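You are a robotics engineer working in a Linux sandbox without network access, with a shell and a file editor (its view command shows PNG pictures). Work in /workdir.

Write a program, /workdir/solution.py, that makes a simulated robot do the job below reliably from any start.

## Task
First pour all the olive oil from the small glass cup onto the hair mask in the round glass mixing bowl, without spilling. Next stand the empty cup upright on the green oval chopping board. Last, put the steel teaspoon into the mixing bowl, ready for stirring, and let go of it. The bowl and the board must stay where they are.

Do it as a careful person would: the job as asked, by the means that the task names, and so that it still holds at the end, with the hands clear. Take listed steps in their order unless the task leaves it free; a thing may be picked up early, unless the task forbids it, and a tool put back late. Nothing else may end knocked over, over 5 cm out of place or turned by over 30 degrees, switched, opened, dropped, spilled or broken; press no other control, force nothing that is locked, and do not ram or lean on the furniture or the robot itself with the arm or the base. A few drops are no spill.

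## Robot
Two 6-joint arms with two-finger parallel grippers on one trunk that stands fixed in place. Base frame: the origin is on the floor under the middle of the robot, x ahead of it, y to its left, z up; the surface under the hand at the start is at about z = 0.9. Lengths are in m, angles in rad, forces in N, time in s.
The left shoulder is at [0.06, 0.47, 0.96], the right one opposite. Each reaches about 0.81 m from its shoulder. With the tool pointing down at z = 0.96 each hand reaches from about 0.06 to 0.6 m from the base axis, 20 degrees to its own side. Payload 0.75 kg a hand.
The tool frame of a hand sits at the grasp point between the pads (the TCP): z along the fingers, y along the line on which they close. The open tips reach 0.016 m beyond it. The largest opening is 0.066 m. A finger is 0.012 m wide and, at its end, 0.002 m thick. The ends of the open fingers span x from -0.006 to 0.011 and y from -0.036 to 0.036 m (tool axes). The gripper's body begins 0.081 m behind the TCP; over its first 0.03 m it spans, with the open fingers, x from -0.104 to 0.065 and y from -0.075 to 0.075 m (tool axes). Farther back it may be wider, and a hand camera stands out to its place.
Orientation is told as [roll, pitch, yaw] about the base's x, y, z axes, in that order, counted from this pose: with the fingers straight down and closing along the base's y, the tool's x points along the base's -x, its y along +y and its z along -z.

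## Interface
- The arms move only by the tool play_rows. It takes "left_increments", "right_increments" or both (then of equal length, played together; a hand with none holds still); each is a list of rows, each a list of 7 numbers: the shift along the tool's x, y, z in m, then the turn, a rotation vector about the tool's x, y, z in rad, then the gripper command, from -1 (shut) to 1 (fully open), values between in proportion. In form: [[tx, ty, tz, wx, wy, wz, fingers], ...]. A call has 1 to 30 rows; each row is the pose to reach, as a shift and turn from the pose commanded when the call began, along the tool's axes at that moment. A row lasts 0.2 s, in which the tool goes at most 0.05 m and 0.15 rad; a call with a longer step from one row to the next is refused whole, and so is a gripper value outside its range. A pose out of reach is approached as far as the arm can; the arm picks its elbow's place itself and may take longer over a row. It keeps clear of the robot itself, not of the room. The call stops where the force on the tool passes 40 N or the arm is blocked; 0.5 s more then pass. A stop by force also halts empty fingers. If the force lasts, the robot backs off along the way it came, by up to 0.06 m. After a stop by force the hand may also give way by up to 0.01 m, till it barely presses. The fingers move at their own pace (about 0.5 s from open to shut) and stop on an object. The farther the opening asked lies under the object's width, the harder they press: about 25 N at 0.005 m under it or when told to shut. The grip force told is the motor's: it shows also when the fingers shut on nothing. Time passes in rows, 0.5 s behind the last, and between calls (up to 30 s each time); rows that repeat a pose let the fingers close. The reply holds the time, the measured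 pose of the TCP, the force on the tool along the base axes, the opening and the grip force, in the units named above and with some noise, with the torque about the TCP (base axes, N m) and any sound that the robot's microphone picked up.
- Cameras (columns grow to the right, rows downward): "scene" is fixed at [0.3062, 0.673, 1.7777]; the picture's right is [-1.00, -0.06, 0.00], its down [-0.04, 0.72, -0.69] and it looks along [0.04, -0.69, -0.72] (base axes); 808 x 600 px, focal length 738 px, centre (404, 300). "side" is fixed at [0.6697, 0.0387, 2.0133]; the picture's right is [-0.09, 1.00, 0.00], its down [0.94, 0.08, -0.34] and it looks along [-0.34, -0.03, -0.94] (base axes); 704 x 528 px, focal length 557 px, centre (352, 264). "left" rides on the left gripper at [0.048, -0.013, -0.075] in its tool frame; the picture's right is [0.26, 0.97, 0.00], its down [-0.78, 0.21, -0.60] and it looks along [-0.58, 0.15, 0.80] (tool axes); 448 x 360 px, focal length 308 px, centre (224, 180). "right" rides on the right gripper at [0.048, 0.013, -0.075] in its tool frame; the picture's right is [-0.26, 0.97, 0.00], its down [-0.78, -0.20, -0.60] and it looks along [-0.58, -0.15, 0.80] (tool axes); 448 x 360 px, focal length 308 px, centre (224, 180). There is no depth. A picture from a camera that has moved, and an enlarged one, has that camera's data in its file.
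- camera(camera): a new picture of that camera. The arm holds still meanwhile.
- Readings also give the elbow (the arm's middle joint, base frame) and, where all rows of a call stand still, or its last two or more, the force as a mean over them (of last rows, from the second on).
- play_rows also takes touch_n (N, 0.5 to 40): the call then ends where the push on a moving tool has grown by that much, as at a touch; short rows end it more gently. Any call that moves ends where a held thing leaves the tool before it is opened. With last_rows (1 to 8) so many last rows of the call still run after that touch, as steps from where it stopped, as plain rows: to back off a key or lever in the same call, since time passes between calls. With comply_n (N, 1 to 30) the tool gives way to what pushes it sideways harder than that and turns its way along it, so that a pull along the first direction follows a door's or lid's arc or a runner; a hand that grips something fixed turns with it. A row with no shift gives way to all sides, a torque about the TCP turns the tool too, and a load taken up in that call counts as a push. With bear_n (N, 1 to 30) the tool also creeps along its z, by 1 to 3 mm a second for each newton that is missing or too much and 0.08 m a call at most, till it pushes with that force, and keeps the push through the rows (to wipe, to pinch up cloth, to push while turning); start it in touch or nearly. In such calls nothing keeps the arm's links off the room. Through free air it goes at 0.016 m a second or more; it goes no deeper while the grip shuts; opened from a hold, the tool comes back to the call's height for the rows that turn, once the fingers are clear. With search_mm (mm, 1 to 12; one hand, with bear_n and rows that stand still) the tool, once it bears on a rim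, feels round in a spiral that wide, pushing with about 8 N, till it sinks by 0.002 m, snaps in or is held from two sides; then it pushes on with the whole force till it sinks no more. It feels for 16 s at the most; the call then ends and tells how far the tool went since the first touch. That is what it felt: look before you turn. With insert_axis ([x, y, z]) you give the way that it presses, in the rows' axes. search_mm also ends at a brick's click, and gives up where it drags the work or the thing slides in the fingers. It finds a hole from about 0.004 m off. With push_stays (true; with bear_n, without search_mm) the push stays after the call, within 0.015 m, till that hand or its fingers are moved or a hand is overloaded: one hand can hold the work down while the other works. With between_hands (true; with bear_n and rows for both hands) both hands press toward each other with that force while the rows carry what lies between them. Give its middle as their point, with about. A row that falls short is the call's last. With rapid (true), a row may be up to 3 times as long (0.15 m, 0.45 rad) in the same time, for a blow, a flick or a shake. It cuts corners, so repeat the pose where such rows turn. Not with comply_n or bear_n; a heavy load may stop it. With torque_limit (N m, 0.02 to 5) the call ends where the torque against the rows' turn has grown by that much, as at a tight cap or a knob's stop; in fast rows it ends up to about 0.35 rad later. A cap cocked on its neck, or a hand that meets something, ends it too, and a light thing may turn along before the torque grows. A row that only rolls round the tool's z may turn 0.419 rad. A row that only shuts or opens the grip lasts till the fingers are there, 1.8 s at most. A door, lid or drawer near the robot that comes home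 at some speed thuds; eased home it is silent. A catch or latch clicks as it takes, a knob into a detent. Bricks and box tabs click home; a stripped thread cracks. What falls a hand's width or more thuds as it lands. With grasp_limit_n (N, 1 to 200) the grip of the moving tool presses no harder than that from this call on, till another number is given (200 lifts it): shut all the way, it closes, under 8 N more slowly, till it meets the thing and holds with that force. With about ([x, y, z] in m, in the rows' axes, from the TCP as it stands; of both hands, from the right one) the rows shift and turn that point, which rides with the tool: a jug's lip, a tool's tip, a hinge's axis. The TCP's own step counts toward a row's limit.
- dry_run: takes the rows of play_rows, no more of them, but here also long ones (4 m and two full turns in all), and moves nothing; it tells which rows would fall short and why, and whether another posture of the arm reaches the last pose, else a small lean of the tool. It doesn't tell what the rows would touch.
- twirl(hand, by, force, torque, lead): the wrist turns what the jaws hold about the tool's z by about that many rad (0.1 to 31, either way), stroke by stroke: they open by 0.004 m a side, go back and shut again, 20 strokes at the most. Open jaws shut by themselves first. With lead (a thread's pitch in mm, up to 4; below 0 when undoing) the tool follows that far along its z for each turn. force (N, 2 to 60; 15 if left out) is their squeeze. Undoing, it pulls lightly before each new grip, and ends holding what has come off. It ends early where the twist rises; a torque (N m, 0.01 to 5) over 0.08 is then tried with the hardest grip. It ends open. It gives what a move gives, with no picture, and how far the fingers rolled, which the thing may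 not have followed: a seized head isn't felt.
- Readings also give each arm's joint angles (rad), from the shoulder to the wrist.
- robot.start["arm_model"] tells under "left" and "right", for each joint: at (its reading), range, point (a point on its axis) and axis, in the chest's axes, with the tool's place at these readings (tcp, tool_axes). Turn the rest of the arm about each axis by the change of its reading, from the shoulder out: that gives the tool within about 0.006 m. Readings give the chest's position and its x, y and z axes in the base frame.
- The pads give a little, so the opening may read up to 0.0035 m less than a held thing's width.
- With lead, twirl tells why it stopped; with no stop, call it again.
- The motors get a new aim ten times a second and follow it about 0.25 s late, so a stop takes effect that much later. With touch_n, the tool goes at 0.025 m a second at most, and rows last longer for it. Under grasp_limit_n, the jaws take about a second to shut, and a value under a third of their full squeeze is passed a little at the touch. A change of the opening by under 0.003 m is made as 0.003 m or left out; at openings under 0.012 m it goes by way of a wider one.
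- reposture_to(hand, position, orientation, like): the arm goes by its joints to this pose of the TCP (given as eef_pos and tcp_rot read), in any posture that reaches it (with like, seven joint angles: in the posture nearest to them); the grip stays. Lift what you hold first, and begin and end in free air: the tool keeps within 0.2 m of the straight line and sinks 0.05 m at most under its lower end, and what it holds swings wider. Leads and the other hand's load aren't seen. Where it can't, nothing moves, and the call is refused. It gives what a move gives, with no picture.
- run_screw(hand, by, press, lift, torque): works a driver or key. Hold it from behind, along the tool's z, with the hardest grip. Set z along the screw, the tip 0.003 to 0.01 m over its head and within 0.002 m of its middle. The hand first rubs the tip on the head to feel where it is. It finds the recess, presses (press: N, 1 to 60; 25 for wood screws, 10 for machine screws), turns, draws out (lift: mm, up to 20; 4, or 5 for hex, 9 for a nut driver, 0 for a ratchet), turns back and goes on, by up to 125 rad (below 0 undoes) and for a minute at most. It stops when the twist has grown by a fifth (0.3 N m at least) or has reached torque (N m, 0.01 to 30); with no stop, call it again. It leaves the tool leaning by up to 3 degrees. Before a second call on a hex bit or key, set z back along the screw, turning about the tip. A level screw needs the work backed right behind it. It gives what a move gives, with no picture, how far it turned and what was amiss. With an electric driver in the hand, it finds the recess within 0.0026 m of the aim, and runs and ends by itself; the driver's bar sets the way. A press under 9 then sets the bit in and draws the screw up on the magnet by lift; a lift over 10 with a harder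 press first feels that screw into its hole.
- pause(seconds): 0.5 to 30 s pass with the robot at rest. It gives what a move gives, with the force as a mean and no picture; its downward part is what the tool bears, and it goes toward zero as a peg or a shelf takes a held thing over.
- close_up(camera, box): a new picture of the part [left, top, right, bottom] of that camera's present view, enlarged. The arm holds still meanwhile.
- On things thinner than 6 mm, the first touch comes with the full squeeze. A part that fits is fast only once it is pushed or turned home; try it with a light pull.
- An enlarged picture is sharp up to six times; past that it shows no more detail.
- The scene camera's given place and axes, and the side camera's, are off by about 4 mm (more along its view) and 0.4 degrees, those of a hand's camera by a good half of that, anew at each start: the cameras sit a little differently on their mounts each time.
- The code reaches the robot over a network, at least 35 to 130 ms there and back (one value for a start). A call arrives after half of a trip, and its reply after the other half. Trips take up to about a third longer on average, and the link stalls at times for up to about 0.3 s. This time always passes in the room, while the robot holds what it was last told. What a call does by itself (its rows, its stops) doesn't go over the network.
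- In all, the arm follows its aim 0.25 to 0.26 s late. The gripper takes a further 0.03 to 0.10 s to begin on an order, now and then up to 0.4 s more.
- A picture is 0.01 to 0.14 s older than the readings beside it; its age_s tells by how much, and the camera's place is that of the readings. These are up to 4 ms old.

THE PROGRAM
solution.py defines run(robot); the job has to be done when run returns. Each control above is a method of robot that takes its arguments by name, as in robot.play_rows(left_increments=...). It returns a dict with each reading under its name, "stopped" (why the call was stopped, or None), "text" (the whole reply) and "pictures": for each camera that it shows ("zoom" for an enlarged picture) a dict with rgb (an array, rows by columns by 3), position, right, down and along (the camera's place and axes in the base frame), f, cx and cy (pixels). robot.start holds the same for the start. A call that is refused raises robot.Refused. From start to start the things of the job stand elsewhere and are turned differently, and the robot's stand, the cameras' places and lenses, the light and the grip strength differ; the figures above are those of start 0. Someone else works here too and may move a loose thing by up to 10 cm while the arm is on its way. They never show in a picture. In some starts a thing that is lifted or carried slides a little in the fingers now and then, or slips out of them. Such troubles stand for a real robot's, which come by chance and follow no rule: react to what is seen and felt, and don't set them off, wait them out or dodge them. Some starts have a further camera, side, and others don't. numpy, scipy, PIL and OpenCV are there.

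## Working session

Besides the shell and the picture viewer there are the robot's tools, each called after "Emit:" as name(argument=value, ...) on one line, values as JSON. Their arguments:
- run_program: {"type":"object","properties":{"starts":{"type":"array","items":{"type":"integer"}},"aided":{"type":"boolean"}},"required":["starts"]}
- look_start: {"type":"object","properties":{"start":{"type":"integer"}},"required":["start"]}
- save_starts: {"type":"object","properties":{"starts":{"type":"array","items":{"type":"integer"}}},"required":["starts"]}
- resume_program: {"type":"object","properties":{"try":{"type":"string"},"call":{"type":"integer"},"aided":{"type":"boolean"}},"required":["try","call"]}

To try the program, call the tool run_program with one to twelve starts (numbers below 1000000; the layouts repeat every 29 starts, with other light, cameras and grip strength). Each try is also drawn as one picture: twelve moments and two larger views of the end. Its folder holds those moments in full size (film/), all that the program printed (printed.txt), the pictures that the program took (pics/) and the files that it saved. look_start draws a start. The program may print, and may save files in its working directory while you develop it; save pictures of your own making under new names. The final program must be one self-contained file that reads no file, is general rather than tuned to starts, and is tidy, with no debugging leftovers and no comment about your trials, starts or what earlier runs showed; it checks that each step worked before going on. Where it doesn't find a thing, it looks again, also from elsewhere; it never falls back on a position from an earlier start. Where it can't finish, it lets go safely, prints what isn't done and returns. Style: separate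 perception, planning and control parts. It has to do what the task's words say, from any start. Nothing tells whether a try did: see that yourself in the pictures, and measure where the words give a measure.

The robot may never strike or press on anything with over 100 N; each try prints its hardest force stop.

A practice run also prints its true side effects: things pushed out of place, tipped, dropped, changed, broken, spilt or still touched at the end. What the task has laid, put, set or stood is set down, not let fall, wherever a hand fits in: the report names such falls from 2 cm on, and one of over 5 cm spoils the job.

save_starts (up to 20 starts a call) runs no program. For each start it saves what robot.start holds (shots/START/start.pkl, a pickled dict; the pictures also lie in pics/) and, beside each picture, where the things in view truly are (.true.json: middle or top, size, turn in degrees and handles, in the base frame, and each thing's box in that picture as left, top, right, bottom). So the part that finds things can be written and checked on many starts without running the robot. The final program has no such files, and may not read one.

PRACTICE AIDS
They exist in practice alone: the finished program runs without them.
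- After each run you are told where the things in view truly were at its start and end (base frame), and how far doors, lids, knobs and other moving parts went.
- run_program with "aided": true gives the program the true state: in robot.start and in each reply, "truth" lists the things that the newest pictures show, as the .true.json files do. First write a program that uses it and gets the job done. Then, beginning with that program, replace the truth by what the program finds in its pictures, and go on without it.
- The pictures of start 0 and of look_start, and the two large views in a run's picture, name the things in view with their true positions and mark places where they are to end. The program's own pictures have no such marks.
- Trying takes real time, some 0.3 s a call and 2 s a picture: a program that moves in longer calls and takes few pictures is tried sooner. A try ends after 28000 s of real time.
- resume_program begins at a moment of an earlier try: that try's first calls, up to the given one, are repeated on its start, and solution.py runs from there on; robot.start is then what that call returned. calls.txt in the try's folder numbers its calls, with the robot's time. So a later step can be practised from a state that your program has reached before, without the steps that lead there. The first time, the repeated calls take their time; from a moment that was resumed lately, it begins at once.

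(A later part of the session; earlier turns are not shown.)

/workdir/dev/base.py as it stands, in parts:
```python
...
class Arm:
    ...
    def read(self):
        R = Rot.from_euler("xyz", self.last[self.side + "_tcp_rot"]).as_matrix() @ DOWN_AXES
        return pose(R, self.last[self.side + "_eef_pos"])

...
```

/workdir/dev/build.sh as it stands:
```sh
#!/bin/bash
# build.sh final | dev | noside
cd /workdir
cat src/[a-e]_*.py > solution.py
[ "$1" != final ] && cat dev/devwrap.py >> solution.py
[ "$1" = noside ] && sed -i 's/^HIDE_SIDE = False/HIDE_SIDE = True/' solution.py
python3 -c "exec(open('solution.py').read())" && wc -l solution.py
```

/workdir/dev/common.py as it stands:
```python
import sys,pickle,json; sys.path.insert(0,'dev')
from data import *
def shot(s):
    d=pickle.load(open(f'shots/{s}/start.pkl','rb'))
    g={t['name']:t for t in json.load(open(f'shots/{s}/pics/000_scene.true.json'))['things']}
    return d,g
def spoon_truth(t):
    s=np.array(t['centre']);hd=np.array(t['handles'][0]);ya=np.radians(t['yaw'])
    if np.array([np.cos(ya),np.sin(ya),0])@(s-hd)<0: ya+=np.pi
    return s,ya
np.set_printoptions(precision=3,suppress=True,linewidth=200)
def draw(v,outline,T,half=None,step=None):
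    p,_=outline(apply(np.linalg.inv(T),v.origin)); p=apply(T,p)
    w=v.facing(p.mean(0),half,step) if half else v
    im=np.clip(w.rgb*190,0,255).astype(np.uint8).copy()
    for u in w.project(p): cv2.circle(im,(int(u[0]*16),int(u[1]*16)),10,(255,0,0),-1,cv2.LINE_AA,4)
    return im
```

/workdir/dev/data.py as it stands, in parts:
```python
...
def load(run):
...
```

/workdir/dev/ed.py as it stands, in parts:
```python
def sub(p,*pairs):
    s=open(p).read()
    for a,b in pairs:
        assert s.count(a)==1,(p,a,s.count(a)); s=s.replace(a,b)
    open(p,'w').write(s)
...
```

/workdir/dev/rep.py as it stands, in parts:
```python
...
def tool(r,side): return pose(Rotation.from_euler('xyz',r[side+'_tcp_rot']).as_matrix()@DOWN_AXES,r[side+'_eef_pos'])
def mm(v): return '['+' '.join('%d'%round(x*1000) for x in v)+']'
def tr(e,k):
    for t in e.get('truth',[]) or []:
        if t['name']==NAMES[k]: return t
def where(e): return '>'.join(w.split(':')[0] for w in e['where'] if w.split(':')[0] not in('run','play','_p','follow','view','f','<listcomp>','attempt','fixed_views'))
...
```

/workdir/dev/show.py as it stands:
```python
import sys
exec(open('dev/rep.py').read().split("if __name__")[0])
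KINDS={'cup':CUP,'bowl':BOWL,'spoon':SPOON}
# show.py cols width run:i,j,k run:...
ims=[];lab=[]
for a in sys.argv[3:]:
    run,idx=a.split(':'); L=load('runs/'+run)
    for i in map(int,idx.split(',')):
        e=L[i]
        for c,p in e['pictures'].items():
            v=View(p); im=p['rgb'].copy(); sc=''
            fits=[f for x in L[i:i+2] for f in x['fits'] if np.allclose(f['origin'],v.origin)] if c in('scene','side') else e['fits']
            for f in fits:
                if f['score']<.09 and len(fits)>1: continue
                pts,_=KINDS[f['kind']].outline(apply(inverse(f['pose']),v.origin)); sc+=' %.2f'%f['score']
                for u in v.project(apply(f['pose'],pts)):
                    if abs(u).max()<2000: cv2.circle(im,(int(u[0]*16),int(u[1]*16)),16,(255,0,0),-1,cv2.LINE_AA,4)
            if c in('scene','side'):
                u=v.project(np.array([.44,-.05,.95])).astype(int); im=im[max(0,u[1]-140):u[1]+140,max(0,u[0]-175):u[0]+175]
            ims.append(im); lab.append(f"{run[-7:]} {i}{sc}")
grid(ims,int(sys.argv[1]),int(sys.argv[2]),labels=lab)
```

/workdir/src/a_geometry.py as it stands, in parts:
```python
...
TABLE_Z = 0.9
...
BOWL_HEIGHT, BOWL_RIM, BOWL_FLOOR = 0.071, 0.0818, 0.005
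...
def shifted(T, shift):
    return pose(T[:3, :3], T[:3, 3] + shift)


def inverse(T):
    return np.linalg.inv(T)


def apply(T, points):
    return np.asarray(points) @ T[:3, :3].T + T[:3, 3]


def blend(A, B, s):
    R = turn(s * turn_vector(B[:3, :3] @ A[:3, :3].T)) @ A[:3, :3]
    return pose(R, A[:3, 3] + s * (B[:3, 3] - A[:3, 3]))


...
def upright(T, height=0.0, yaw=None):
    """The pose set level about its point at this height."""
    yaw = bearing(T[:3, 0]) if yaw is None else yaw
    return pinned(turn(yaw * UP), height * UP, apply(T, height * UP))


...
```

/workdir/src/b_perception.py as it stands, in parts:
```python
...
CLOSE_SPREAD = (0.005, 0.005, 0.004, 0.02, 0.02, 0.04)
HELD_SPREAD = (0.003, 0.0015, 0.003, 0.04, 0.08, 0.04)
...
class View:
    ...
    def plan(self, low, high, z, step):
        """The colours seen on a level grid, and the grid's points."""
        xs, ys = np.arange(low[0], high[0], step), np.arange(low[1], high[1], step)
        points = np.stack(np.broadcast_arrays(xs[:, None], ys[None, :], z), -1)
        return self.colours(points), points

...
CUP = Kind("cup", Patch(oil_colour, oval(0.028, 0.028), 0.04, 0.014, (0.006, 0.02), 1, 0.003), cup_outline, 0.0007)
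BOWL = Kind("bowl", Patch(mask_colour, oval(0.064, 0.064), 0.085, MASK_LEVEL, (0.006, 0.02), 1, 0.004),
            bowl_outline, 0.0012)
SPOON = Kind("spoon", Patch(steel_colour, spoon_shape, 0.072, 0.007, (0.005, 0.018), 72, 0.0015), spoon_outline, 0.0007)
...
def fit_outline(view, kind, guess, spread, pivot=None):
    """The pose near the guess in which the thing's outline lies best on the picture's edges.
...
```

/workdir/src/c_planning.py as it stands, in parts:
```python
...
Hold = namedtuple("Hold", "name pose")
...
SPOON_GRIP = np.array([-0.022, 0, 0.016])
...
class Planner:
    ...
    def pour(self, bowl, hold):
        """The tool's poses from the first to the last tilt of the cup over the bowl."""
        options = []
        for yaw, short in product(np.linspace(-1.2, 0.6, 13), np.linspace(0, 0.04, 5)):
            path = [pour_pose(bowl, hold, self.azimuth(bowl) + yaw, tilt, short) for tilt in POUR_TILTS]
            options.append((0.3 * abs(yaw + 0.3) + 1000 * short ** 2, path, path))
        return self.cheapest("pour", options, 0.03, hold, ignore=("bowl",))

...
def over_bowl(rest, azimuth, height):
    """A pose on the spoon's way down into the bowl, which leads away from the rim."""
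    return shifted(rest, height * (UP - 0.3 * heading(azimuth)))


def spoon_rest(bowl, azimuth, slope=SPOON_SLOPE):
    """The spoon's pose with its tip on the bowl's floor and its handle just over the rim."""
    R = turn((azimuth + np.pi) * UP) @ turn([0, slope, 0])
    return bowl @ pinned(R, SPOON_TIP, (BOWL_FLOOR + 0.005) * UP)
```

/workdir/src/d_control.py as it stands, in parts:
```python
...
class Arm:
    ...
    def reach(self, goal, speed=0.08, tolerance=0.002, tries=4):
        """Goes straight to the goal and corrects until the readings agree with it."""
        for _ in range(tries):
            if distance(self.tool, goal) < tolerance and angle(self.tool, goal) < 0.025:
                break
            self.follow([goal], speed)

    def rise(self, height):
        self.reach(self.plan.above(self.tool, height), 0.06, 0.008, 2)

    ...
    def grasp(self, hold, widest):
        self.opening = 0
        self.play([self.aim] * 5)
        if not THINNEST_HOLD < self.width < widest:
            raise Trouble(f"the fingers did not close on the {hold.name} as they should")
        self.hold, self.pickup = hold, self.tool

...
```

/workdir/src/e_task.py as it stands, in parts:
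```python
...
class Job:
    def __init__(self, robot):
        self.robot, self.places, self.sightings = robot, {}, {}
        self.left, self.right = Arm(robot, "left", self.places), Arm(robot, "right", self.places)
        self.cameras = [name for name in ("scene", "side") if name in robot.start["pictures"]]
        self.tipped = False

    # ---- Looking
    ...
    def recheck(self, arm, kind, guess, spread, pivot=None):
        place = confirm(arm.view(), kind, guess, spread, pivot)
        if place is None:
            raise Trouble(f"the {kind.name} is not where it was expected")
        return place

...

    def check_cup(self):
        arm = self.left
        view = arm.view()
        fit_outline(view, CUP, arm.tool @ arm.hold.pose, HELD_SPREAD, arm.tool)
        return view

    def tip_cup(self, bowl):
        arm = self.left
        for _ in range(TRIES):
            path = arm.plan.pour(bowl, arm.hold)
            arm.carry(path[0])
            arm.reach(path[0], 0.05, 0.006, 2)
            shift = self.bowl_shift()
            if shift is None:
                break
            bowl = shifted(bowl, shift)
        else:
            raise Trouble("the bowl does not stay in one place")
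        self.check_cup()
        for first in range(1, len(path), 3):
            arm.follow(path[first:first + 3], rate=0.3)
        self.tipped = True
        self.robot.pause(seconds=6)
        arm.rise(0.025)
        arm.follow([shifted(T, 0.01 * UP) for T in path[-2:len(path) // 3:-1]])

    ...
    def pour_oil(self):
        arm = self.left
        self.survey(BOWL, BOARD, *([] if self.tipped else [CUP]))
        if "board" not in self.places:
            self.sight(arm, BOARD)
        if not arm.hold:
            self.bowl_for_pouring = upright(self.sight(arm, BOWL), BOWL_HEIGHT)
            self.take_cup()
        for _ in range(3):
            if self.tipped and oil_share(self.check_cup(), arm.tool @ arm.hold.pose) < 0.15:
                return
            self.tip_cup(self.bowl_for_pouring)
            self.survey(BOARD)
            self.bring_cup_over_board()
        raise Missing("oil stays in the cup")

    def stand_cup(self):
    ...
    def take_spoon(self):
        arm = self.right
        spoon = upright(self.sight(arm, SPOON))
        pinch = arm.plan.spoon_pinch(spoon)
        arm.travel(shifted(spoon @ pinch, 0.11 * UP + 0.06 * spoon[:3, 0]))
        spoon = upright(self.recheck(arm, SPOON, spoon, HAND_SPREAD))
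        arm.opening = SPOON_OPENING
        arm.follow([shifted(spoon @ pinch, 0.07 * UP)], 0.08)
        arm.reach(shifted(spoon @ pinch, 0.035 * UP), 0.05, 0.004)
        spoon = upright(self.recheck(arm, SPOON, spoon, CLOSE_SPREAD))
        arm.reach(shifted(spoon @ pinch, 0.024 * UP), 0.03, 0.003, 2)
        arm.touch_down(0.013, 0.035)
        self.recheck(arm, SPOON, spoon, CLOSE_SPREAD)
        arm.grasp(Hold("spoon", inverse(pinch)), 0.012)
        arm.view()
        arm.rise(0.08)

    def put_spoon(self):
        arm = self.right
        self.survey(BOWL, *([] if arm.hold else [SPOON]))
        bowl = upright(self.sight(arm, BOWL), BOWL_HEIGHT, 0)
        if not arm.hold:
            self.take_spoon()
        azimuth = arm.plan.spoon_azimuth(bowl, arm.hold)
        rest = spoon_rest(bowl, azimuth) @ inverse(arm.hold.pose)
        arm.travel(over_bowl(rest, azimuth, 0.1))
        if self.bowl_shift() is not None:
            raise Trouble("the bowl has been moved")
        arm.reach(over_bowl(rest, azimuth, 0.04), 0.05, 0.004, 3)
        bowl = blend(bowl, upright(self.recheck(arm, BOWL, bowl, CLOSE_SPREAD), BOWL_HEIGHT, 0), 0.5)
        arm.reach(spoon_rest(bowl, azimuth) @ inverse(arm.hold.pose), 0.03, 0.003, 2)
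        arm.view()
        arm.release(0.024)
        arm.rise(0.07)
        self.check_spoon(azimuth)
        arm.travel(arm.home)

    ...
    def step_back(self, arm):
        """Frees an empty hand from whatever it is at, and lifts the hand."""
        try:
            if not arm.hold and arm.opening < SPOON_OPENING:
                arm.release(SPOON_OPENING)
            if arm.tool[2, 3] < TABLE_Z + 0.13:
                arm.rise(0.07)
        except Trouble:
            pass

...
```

```bash
cd /workdir; python3 dev/show.py 3 448 009_start0:77,79,87,91,96,123; python3 dev/rep.py 009_start0 0 61 | cut -c1-220
```

```text
0  
1 pour_oil>survey scene
2 pour_oil>survey side {bowl 0.15 1.00 [438 -77 972] d[1 0 2] r[0 0 3]} {bowl 0.17 1.00 [426 -83 971] d[-3 -2 1] r[0 0 3]} {cup 0.16 0.98 [404 63 954] d[-1 1 3] r[ 0  0 -2]} {cup 0.20 1.00 [395 57 951] d[-1 1 0] r[ 0  0 
3 pour_oil>sight>look_at>travel  t7 [351 32 1094] lag[1 -3 3] w66.0 Fz-9 | [392 56 925] tilt 0 z[900 951]
4 pour_oil>sight>look_at left {bowl 0.17 0.93 [425 -86 967] d[1 -4 -3] r[-1  1 -3]}
5 _oil>take_cup>sight>look_at>travel  t9 [351 111 1038] lag[-2 3 12] w66.0 Fz5 | [392 56 925] tilt 0 z[900 951]
6 pour_oil>take_cup>sight>look_at left {cup 0.22 1.00 [392 56 950] d[-1 -1 -1] r[-1 -1 -1]}
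7 pour_oil>take_cup>travel  t11 [398 129 1014] lag[-1 2 15] w36.0 Fz1 | [392 56 925] tilt 0 z[900 951]
8 pour_oil>take_cup>reach  t13 [406 111 1006] lag[1 -3 1] w36.0 Fz2 | [392 56 925] tilt 0 z[900 951]
9 pour_oil>take_cup>reach  t14 [406 106 990] lag[2 -3 3] w36.0 Fz-2 | [392 56 925] tilt 0 z[900 951]
10 pour_oil>take_cup>recheck left {cup 0.27 0.74 [392 55 951] d[0 -1 0] r[-1  0  0]}
11 pour_oil>take_cup>reach  t17 [423 74 945] lag[2 -4 3] w36.0 Fz2 | [392 56 925] tilt 0 z[900 951]
12 pour_oil>take_cup>recheck left {cup 0.23 0.48 [392 54 950] d[0 -1 -1] r[-1 -1  0]}
13 pour_oil>take_cup>reach  t18 [426 70 948] lag[-1 -2 1] w36.0 Fz5 | [392 56 925] tilt 0 z[900 951]
14 pour_oil>take_cup>reach  t19 [424 70 944] lag[-2 0 2] w36.0 Fz4 | [392 56 925] tilt 0 z[900 951]
15 pour_oil>take_cup>grasp  t21 [423 71 944] lag[-2 -1 2] w6.5 Fz2 | [391 56 926] tilt 1 z[899 952]
16 pour_oil>take_cup>rise>reach  t22 [420 73 961] lag[1 -3 25] w6.5 Fz-11 | [388 59 943] tilt 3 z[915 971]
17 pour_oil>take_cup>rise>reach  t24 [423 69 982] lag[2 -1 27] w6.5 Fz-10 | [391 55 964] tilt 2 z[937 991]
18 pour_oil>take_cup>check_cup left {cup 0.32 0.34 [395 46 989] d[3 -5 3] r[-2 -2 -1]}
19 pour_oil>tip_cup>carry  t28 [470 -42 1080] lag[1 -3 8] w6.5 Fz-8 | [449 -52 1050] tilt 24 z[1004 1095]
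20 pour_oil>tip_cup>reach  t29 [471 -46 1063] lag[-1 -2 6] w6.5 Fz-9 | [449 -55 1033] tilt 24 z[988 1078]
21 pour_oil>tip_cup>bowl_shift scene
22 pour_oil>tip_cup>bowl_shift side {bowl 0.13 0.69 [438 -76 972] d[0 1 0] r[0 0 0]} {bowl 0.14 0.69 [439 -78 971] d[1 -6 1] r[ 0  0 -3]} {bowl 0.13 0.69 [439 -79 970] d[0 -1 -1] r[0 0 0]} {bowl 0.17 0.62 [426 -82 972] d
23 pour_oil>tip_cup>check_cup left {cup 0.26 0.38 [444 -66 1054] d[1 -1 2] r[ 1  1 -1]}
24 pour_oil>tip_cup  t33 [461 -52 1070] lag[0 1 4] w6.5 Fz-1 | [447 -56 1035] tilt 38 z[981 1088]
25 pour_oil>tip_cup  t35 [451 -57 1073] lag[0 1 1] w6.0 Fz2 | [445 -57 1034] tilt 53 z[977 1092]
26 pour_oil>tip_cup  t37 [438 -66 1066] lag[-1 0 1] w6.0 Fz5 | [441 -61 1028] tilt 68 z[970 1087]
27 pour_oil>tip_cup  t39 [421 -76 1063] lag[-1 0 3] w6.0 Fz4 | [432 -65 1028] tilt 83 z[973 1084]
28 pour_oil>tip_cup  t41 [406 -87 1074] lag[-1 1 4] w6.0 Fz2 | [424 -71 1044] tilt 98 z[988 1101]
29 pour_oil>tip_cup  t43 [391 -96 1101] lag[-2 0 6] w6.0 Fz3 | [415 -76 1079] tilt 113 z[1020 1138]
30 pour_oil>tip_cup 
31 pour_oil>tip_cup>rise>reach  t50 [390 -99 1110] lag[-2 3 22] w6.0 Fz-6 | [415 -78 1089] tilt 114 z[1029 1148]
32 pour_oil>tip_cup>rise>reach  t52 [391 -101 1113] lag[-2 8 36] w6.0 Fz-8 | [415 -81 1091] tilt 114 z[1032 1150]
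33 pour_oil>tip_cup  t55 [444 -59 1078] lag[0 7 37] w4.5 Fz-7 | [444 -61 1039] tilt 56 z[983 1094]
34 pour_oil>survey scene
35 pour_oil>survey side
36 our_oil>bring_cup_over_board>carry  t61 [508 265 1053] lag[-1 0 -4] w3.7 Fz4 | [481 240 1034] tilt 13 z[1000 1068]
37 our_oil>bring_cup_over_board>reach  t64 [507 259 992] lag[-1 -1 -4] w3.7 Fz7 | [479 235 972] tilt 9 z[941 1003]
38 pour_oil>check_cup left {cup 0.33 0.33 [480 232 995] d[2 -7 0] r[-9 -8  2]} oil 0.00
39 stand_cup>touch_down  t66 [507 258 975] lag[-2 0 -4] w3.7 Fz7 | [480 234 956] tilt 9 z[925 987]
40 stand_cup>touch_down  t66 [507 258 973] lag[-2 0 -5] w3.7 Fz8 | [480 234 953] tilt 9 z[922 985]
41 stand_cup>touch_down  t67 [506 258 969] lag[-1 0 -4] w3.5 Fz7 | [479 234 949] tilt 9 z[918 981]
42 stand_cup>touch_down  t68 [506 258 965] lag[-1 0 -4] w3.5 Fz6 | [479 234 946] tilt 9 z[914 977]
43 stand_cup>touch_down  t69 [507 258 961] lag[-1 0 -3] w3.5 Fz7 | [479 234 942] tilt 9 z[910 973]
44 stand_cup>touch_down  t70 [506 258 959] lag[0 0 -5] w3.5 Fz8 | [479 234 939] tilt 9 z[908 971]
45 stand_cup>touch_down  t71 [507 258 955] lag[-2 0 -4] w3.5 Fz6 | [480 233 936] tilt 9 z[904 967]
46 stand_cup>touch_down  t72 [507 258 953] lag[-1 0 -6] w3.5 Fz8 | [480 233 934] tilt 9 z[902 965]
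47 stand_cup>touch_down  t73 [507 257 953] lag[-2 1 -9] w3.5 Fz10 | [480 232 934] tilt 10 z[902 966]
48 stand_cup>touch_down  t74 [507 258 952] lag[-2 0 -4] w3.5 Fz4 | [480 233 934] tilt 10 z[902 965]
49 stand_cup>release  t76 [507 258 953] lag[-2 0 -4] w35.5 Fz-1 | [475 234 930] tilt 0 z[905 956]
50 stand_cup>rise>reach  t78 [505 259 989] lag[1 -1 19] w35.5 Fz-10 | [475 234 930] tilt 0 z[905 956]
51 stand_cup>rise>reach  t79 [509 256 1012] lag[0 1 20] w35.5 Fz-9 | [475 234 930] tilt 0 z[905 956]
52 stand_cup>sight>look_at>travel  t82 [416 272 1036] lag[-2 1 15] w65.5 Fz-10 | [475 234 930] tilt 0 z[905 956]
53 stand_cup>sight>look_at left {cup 0.12 0.56 [417 189 944] d[8 22 -7] r[0 0 0]} {cup 0.13 0.54 [414 194 948] d[5 -8 -3] r[0 0 1]} {cup 0.14 0.51 [412 195 949] d[3 -42 -2] r[ 1  0 -3]} {cup 0.14 0.41 [462 163 963] d[19 
54 stand_cup>travel  t89 [304 469 1152] lag[-4 1 8] w65.5 Fz-8 | [475 234 930] tilt 0 z[905 956]
55 stand_cup>survey scene
56 stand_cup>survey side
57 put_spoon>survey scene
58 put_spoon>survey side {bowl 0.16 1.00 [438 -80 971] d[1 -3 1] r[0 0 0]} {bowl 0.18 1.00 [427 -83 972] d[-2 -2 2] r[0 0 0]} {spoon 0.23 1.00 [459 -378 900] d[2 -4 0] r[0 0 4]} {spoon 0.25 1.00 [444 -382 900] d[0 0 0] r
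59 put_spoon>sight>look_at>travel  t96 [348 -167 1114] lag[1 3 2] w66.0 Fz-8 | [443 -383 907] tilt 0 z[900 914]
60 put_spoon>sight>look_at right {bowl 0.21 0.84 [417 -61 987] d[-11 -3 17] r[ 5 -1 -1]}
61 on>take_spoon>sight>look_at>travel  t99 [349 -402 1038] lag[-2 -2 4] w66.0 Fz6 | [443 -383 907] tilt 0 z[900 914]
```

View /workdir/dev/t.png

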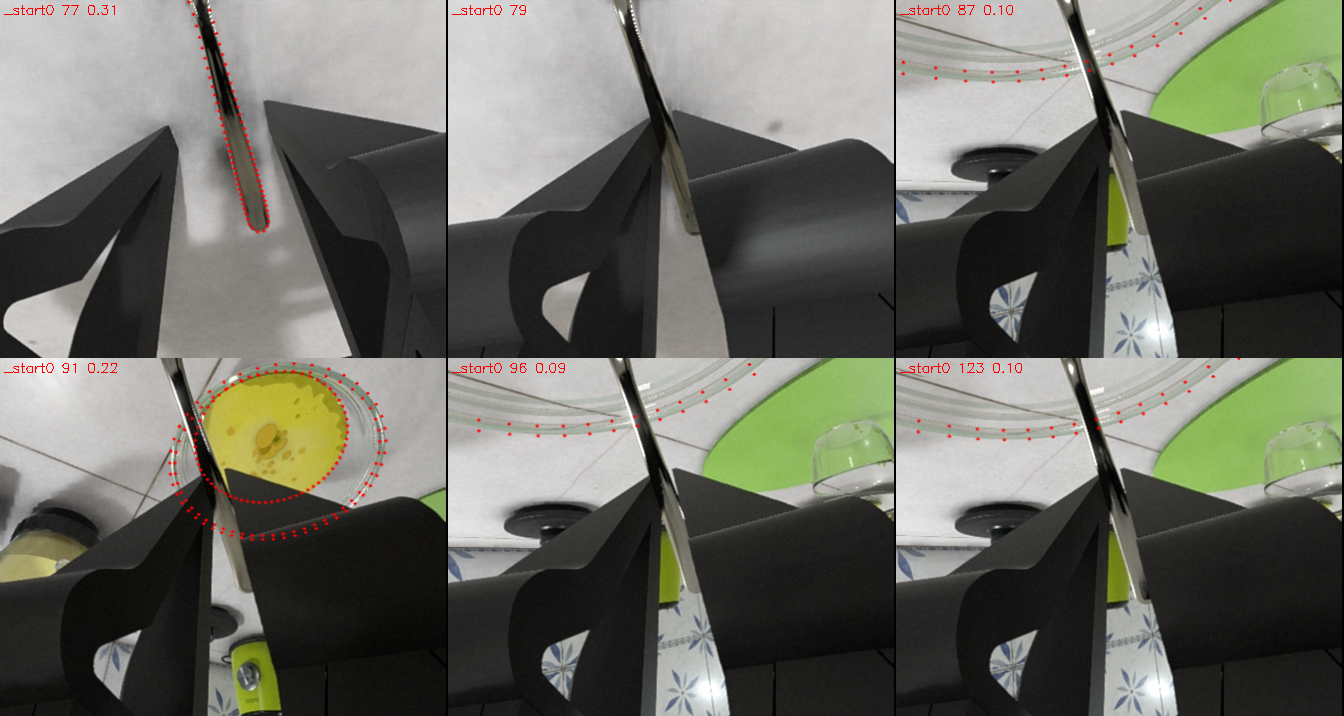

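```bash
cd /workdir; ls runs/009_start5; cat runs/009_start5/printed.txt; python3 dev/rep.py 009_start5 60 115 | cut -c1-200; cat dev/ed.py
```

```text
calls.txt
film
film.png
log.pkl
pics
printed.txt
solution.py
trouble at 82 the spoon slipped out of the fingers
trouble at 115 the bowl is not where it was expected
trouble at 127 the bowl is not where it was expected
trouble at 140 the bowl is not where it was expected
trouble at 153 the bowl is not where it was expected
Not done (the bowl is not where it was expected): put the teaspoon into the bowl
60 put_spoon>survey side {bowl 0.17 1.00 [460 -84 971] d[-1 -3 1] r[ 0  0 -1]} {bowl 0.11 0.62 [693 -209 971] d[8 -4 1] r[0 0 2]} {bowl 0.20 1.00 [447 -93 971] d[-2 0 1] r[0 0 2]} {spoon 0.20 1.00 [40
61 put_spoon>sight>look_at>travel  t100 [364 -174 1113] lag[2 3 3] w65.9 Fz-8 | [393 -262 907] tilt 0 z[900 914]
62 put_spoon>sight>look_at right {bowl 0.23 0.93 [433 -90 974] d[-3 -2 4] r[0 0 1]}
63 on>take_spoon>sight>look_at>travel  t102 [311 -312 1038] lag[-3 -2 3] w65.9 Fz5 | [393 -262 907] tilt 0 z[900 914]
64 put_spoon>take_spoon>sight>look_at right {spoon 0.21 1.00 [383 -257 901] d[1 -1 1] r[2 0 0]} {spoon 0.15 0.34 [312 -333 899] d[-17 -11 -1] r[ 0 -1  2]} {spoon 0.18 1.00 [546 -118 892] d[7 6 -8] r[-
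65 put_spoon>take_spoon>travel  t104 [352 -283 1027] lag[2 2 0] w65.9 Fz-7 | [393 -262 907] tilt 0 z[900 914]
66 put_spoon>take_spoon>recheck right {spoon 0.17 0.97 [384 -257 903] d[1 0 3] r[1 0 0]}
67 put_spoon>take_spoon  t107 [401 -246 987] lag[2 5 2] w32.0 Fz-4 | [393 -262 907] tilt 0 z[900 914]
68 put_spoon>take_spoon>reach  t108 [404 -239 960] lag[-1 1 -4] w32.0 Fz7 | [393 -262 907] tilt 0 z[900 914]
69 put_spoon>take_spoon>reach  t109 [401 -242 954] lag[-1 0 -4] w32.0 Fz6 | [393 -262 907] tilt 0 z[900 914]
70 put_spoon>take_spoon>recheck right {spoon 0.19 0.56 [384 -258 905] d[0 -1 1] r[ 0 -1 -6]}
71 put_spoon>take_spoon>reach  t111 [403 -246 944] lag[-1 1 -4] w32.0 Fz7 | [393 -262 907] tilt 0 z[900 914]
72 put_spoon>take_spoon>touch_down  t112 [404 -246 931] lag[-2 0 -3] w32.0 Fz7 | [393 -262 907] tilt 0 z[900 914]
73 put_spoon>take_spoon>touch_down  t113 [403 -246 929] lag[-2 0 -5] w32.0 Fz7 | [393 -262 907] tilt 0 z[900 914]
74 put_spoon>take_spoon>touch_down  t114 [403 -246 926] lag[-1 0 -5] w32.0 Fz7 | [393 -262 907] tilt 0 z[900 914]
75 put_spoon>take_spoon>touch_down  t115 [404 -246 922] lag[-2 0 -5] w32.0 Fz8 | [393 -262 907] tilt 0 z[900 914]
76 put_spoon>take_spoon>touch_down  t116 [403 -246 918] lag[-1 1 -4] w32.0 Fz6 | [393 -262 907] tilt 0 z[900 914]
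77 put_spoon>take_spoon>touch_down  t117 [403 -246 918] lag[-1 1 -7] w31.7 Fz15 | [393 -262 907] tilt 0 z[900 914]
78 put_spoon>take_spoon>touch_down  t118 [403 -246 918] lag[-2 1 -5] w32.0 Fz12 | [393 -262 907] tilt 0 z[900 914]
79 put_spoon>take_spoon>recheck right {spoon 0.15 0.58 [389 -264 905] d[5 -5 1] r[0 0 3]}
80 put_spoon>take_spoon>grasp  t120 [402 -244 917] lag[-1 -1 -4] w5.8 Fz10 | [388 -256 907] tilt 22 z[895 920]
81 put_spoon>take_spoon right
82 put_spoon>take_spoon>rise>reach  t123 [401 -247 978] lag[0 0 0] w0.0 Fz-3 STOP | [407 -231 907] tilt 13 z[897 918] the spoon slipped out of the fingers
83 step_back>release  t125 [401 -247 978] lag[0 0 0] w32.0 Fz-2 | [407 -231 907] tilt 13 z[897 918]
84 step_back>rise>reach  t128 [402 -248 1035] lag[-1 1 13] w32.0 Fz-9 | [407 -231 907] tilt 13 z[897 918]
85 step_back>rise>reach  t128 [400 -247 1048] lag[-1 1 13] w32.0 Fz-9 | [407 -231 907] tilt 13 z[897 918]
86 put_spoon>survey scene
87 put_spoon>survey side {bowl 0.16 1.00 [460 -83 971] d[-1 -2 1] r[ 0  0 -2]} {bowl 0.11 0.63 [693 -210 971] d[8 -5 1] r[0 0 2]} {bowl 0.20 1.00 [447 -93 971] d[-2 0 1] r[0 0 3]} {spoon 0.13 1.00 [42
88 put_spoon>sight>look_at>travel  t134 [366 -170 1108] lag[0 -1 9] w65.9 Fz3 | [407 -231 907] tilt 13 z[897 918]
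89 put_spoon>sight>look_at right {bowl 0.23 0.93 [433 -90 974] d[-2 -2 4] r[0 0 2]}
90 on>take_spoon>sight>look_at>travel  t137 [318 -299 1041] lag[-1 -3 0] w65.9 Fz6 | [407 -231 907] tilt 13 z[897 918]
91 put_spoon>take_spoon>sight>look_at right {spoon 0.19 1.00 [398 -224 898] d[6 2 -2] r[5 2 1]} {spoon 0.15 0.43 [312 -286 900] d[-15 -8 0] r[-1 -1  2]} {spoon 0.19 1.00 [558 -131 886] d[18 -7 -14] r[
92 put_spoon>take_spoon>travel  t139 [359 -253 1025] lag[5 3 -2] w65.9 Fz-5 | [407 -231 907] tilt 13 z[897 918]
93 put_spoon>take_spoon>recheck right {spoon 0.20 0.79 [404 -227 900] d[6 -3 2] r[3 1 0]}
94 put_spoon>take_spoon  t142 [418 -216 985] lag[6 0 -1] w32.0 Fz-4 | [407 -231 907] tilt 13 z[897 918]
95 put_spoon>take_spoon>reach  t143 [424 -217 958] lag[1 -1 -9] w32.0 Fz6 | [407 -231 907] tilt 13 z[897 918]
96 put_spoon>take_spoon>reach  t144 [421 -218 949] lag[-2 0 -8] w32.0 Fz6 | [407 -231 907] tilt 13 z[897 918]
97 put_spoon>take_spoon>recheck right {spoon 0.16 0.53 [404 -230 903] d[1 -3 3] r[ 0  0 -3]}
98 put_spoon>take_spoon>reach  t146 [419 -220 942] lag[-1 -1 -8] w32.0 Fz7 | [407 -231 907] tilt 13 z[897 918]
99 put_spoon>take_spoon>touch_down  t147 [418 -221 930] lag[-1 -1 -8] w32.0 Fz8 | [407 -231 907] tilt 13 z[897 918]
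100 put_spoon>take_spoon>touch_down  t148 [418 -220 926] lag[0 -1 -8] w32.0 Fz7 | [407 -231 907] tilt 13 z[897 918]
101 put_spoon>take_spoon>touch_down  t149 [419 -220 923] lag[-1 -1 -8] w32.0 Fz7 | [407 -231 907] tilt 13 z[897 918]
102 put_spoon>take_spoon>touch_down  t150 [419 -220 919] lag[-2 -1 -8] w32.0 Fz7 | [407 -231 907] tilt 13 z[897 918]
103 put_spoon>take_spoon>touch_down  t151 [420 -220 919] lag[-2 -1 -11] w32.0 Fz15 | [407 -231 907] tilt 13 z[897 918]
104 put_spoon>take_spoon>touch_down  t152 [420 -220 919] lag[-2 -1 -8] w32.0 Fz12 | [407 -231 907] tilt 13 z[897 918]
105 put_spoon>take_spoon>recheck right {spoon 0.17 0.64 [409 -233 904] d[4 -3 1] r[0 0 3]}
106 put_spoon>take_spoon>grasp  t154 [417 -217 919] lag[1 -5 -8] w5.8 Fz10 | [404 -227 907] tilt 12 z[897 917]
107 put_spoon>take_spoon right
108 put_spoon>take_spoon>rise>reach  t156 [416 -221 977] lag[1 0 14] w5.8 Fz-10 | [404 -231 966] tilt 12 z[954 978]
109 put_spoon>take_spoon>rise>reach  t158 [418 -218 998] lag[0 0 15] w5.8 Fz-10 | [406 -228 985] tilt 12 z[974 997]
110 put_spoon>travel  t162 [436 -78 1082] lag[3 3 -3] w5.8 Fz-2 | [434 -79 1057] tilt 47 z[1000 1114]
111 put_spoon>bowl_shift scene
112 put_spoon>bowl_shift side {bowl 0.17 1.00 [461 -80 973] d[2 3 2] r[0 0 4]} {bowl 0.17 1.00 [460 -82 972] d[0 0 2] r[0 0 2]} {bowl 0.17 1.00 [460 -83 971] d[0 -1 0] r[ 0  0 -2]} {bowl 0.19 0.77 [44
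113 put_spoon>reach  t166 [450 -56 1026] lag[-1 2 -10] w5.8 Fz6 | [448 -57 1001] tilt 48 z[943 1058]
114 put_spoon>reach  t167 [445 -57 1017] lag[0 1 -8] w5.8 Fz5 | [442 -58 992] tilt 47 z[935 1049]
115 put_spoon>recheck right {bowl 0.10 0.12 [432 -89 969] d[-2 1 -5] r[0 1 0]} the bowl is not where it was expected
def sub(p,*pairs):
    s=open(p).read()
    for a,b in pairs:
        assert s.count(a)==1,(p,a,s.count(a)); s=s.replace(a,b)
    open(p,'w').write(s)
def between(p,a,b,new):
    s=open(p).read(); i=s.index(a); j=s.index(b,i) if b else len(s)
    open(p,'w').write(s[:i]+new+s[j:])
```

```bash
cd /workdir; cat > dev/t_sg.py <<'E'
import sys,glob,os
exec(open('dev/rep.py').read().split("if __name__")[0])
for pat in sys.argv[1:]:
  for d in sorted(glob.glob('runs/'+pat)):
    if not os.path.exists(d+'/log.pkl'): continue
    L=pickle.load(open(d+'/log.pkl','rb'))
    for i,e in enumerate(L):
        w=where(e)
        if w.endswith('take_spoon>grasp'):
            p=L[i-1]; T=tool(p,'right'); o=f"{d[5:]} {i}"
            if p['fits']:
                f=p['fits'][-1]; S=inverse(T)@f['pose']; g=apply(S,[-.022,0,.006]); ax=S[:3,0]
                yy=g[1]-g[0]*ax[1]/ax[0]
                o+=f" grip in tool {mm(g)} y@0 {yy*1000:.1f} yaw {np.degrees(np.arctan2(ax[1],ax[0])):.0f} sc {f['score']:.2f}"
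            a,b=tr(p,'spoon'),tr(e,'spoon')
            if a and b: o+=f" moved {mm(np.array(b['centre'])-a['centre'])} tilt {a['tilt']}->{b['tilt']}"
            o+=f" w {e['right_grip_width']*1000:.1f} Fz {p['right_contact_force'][2]:.0f}"
            for j in range(i+1,min(i+8,len(L))):
                if any('slipped' in n for n in L[j]['notes']): o+=f" SLIP@{j}"
            print(o)
E
python3 dev/t_sg.py '00[6-9]*'
```

```text
Traceback (most recent call last):
  File "/workdir/dev/t_sg.py", line 10, in <module>
    p=L[i-1]; T=tool(p,'right'); o=f"{d[5:]} {i}"
                ~~~~^^^^^^^^^^^
  File "<string>", line 5, in tool
KeyError: 'right_tcp_rot'
```

```bash
cd /workdir; sed -i "s/p=L\[i-1\]; T=tool(p,'right')/p=L[i-1]; pp=[x for x in L[:i] if 'right_tcp_rot' in x][-1]; T=tool(pp,'right')/; s/a,b=tr(p,'spoon')/a,b=tr(pp,'spoon')/; s/p\['right_contact_force'\]/pp['right_contact_force']/" dev/t_sg.py; python3 dev/t_sg.py '00[6-9]*'
```

```text
009_start0 78 grip in tool [-3 4 16] y@0 4.0 yaw 1 sc 0.31 moved [1 5 0] tilt 0->9 w 6.0 Fz 10
009_start5 80 grip in tool [0 -5 6] y@0 -4.8 yaw -3 sc 0.15 moved [-5 6 0] tilt 0->22 w 5.8 Fz 12 SLIP@82
009_start5 106 grip in tool [-2 -5 10] y@0 -4.2 yaw 11 sc 0.17 moved [-3 4 0] tilt 13->12 w 5.8 Fz 12
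009_start6 89 grip in tool [0 1 14] y@0 0.6 yaw -1 sc 0.24 moved [4 -2 0] tilt 0->10 w 6.1 Fz 6
009_start8 77 grip in tool [-1 2 14] y@0 1.6 yaw 1 sc 0.23 moved [0 0 0] tilt 0->2 w 6.1 Fz 10
009_start9 83 grip in tool [5 -1 8] y@0 -1.0 yaw 1 sc 0.19 moved [-3 7 1] tilt 0->7 w 6.4 Fz 7
```

```bash
cd /workdir; cat > /tmp/p1.py <<'E'
exec(open('dev/ed.py').read())
p='src/e_task.py'
sub(p,
("        self.tipped = False\n","        self.pour_target, self.tipped = None, False\n"),
("""    def check_cup(self):
        arm = self.left
        view = arm.view()
        fit_outline(view, CUP, arm.tool @ arm.hold.pose, HELD_SPREAD, arm.tool)
        return view

    def tip_cup(self, bowl):
""","""    def check_cup(self):
        arm = self.left
        view = arm.view()
        fit_outline(view, CUP, arm.tool @ arm.hold.pose, HELD_SPREAD, arm.tool)
        return view

    def tip_cup(self):
"""),
("path = arm.plan.pour(bowl, arm.hold)","path = arm.plan.pour(self.pour_target, arm.hold)"),
("            bowl = shifted(bowl, shift)\n","            self.pour_target = shifted(self.pour_target, shift)\n"),
("self.bowl_for_pouring = upright","self.pour_target = upright"),
("self.tip_cup(self.bowl_for_pouring)","self.tip_cup()"),
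("""        self.recheck(arm, SPOON, spoon, CLOSE_SPREAD)
        arm.grasp(Hold("spoon", inverse(pinch)), 0.012)
        arm.view()
""","""        for _ in range(3):
            spoon = self.recheck(arm, SPOON, spoon, CLOSE_SPREAD)
            aside = apply(inverse(arm.tool) @ spoon, SPOON_GRIP * [1, 1, 0])[1]
            if abs(aside) < 0.002:
                break
            arm.reach(shifted(arm.tool, aside * arm.tool[:3, 1]), 0.02, 0.001, 2)
        arm.grasp(Hold("spoon", inverse(pinch)), 0.012)
"""),
("""        arm.reach(over_bowl(rest, azimuth, 0.04), 0.05, 0.004, 3)
        bowl = blend(bowl, upright(self.recheck(arm, BOWL, bowl, CLOSE_SPREAD), BOWL_HEIGHT, 0), 0.5)
        arm.reach(spoon_rest(bowl, azimuth) @ inverse(arm.hold.pose), 0.03, 0.003, 2)
        arm.view()
""","""        arm.reach(over_bowl(rest, azimuth, 0.04), 0.05, 0.004, 3)
        arm.reach(rest, 0.03, 0.003, 2)
"""),
("""            if arm.tool[2, 3] < TABLE_Z + 0.13:
                arm.rise(0.07)
""","""            if arm.tool[2, 3] < TABLE_Z + 0.17:
                arm.rise(0.08)
"""))
E
python3 /tmp/p1.py; dev/build.sh dev
```

```text
1045 solution.py
```

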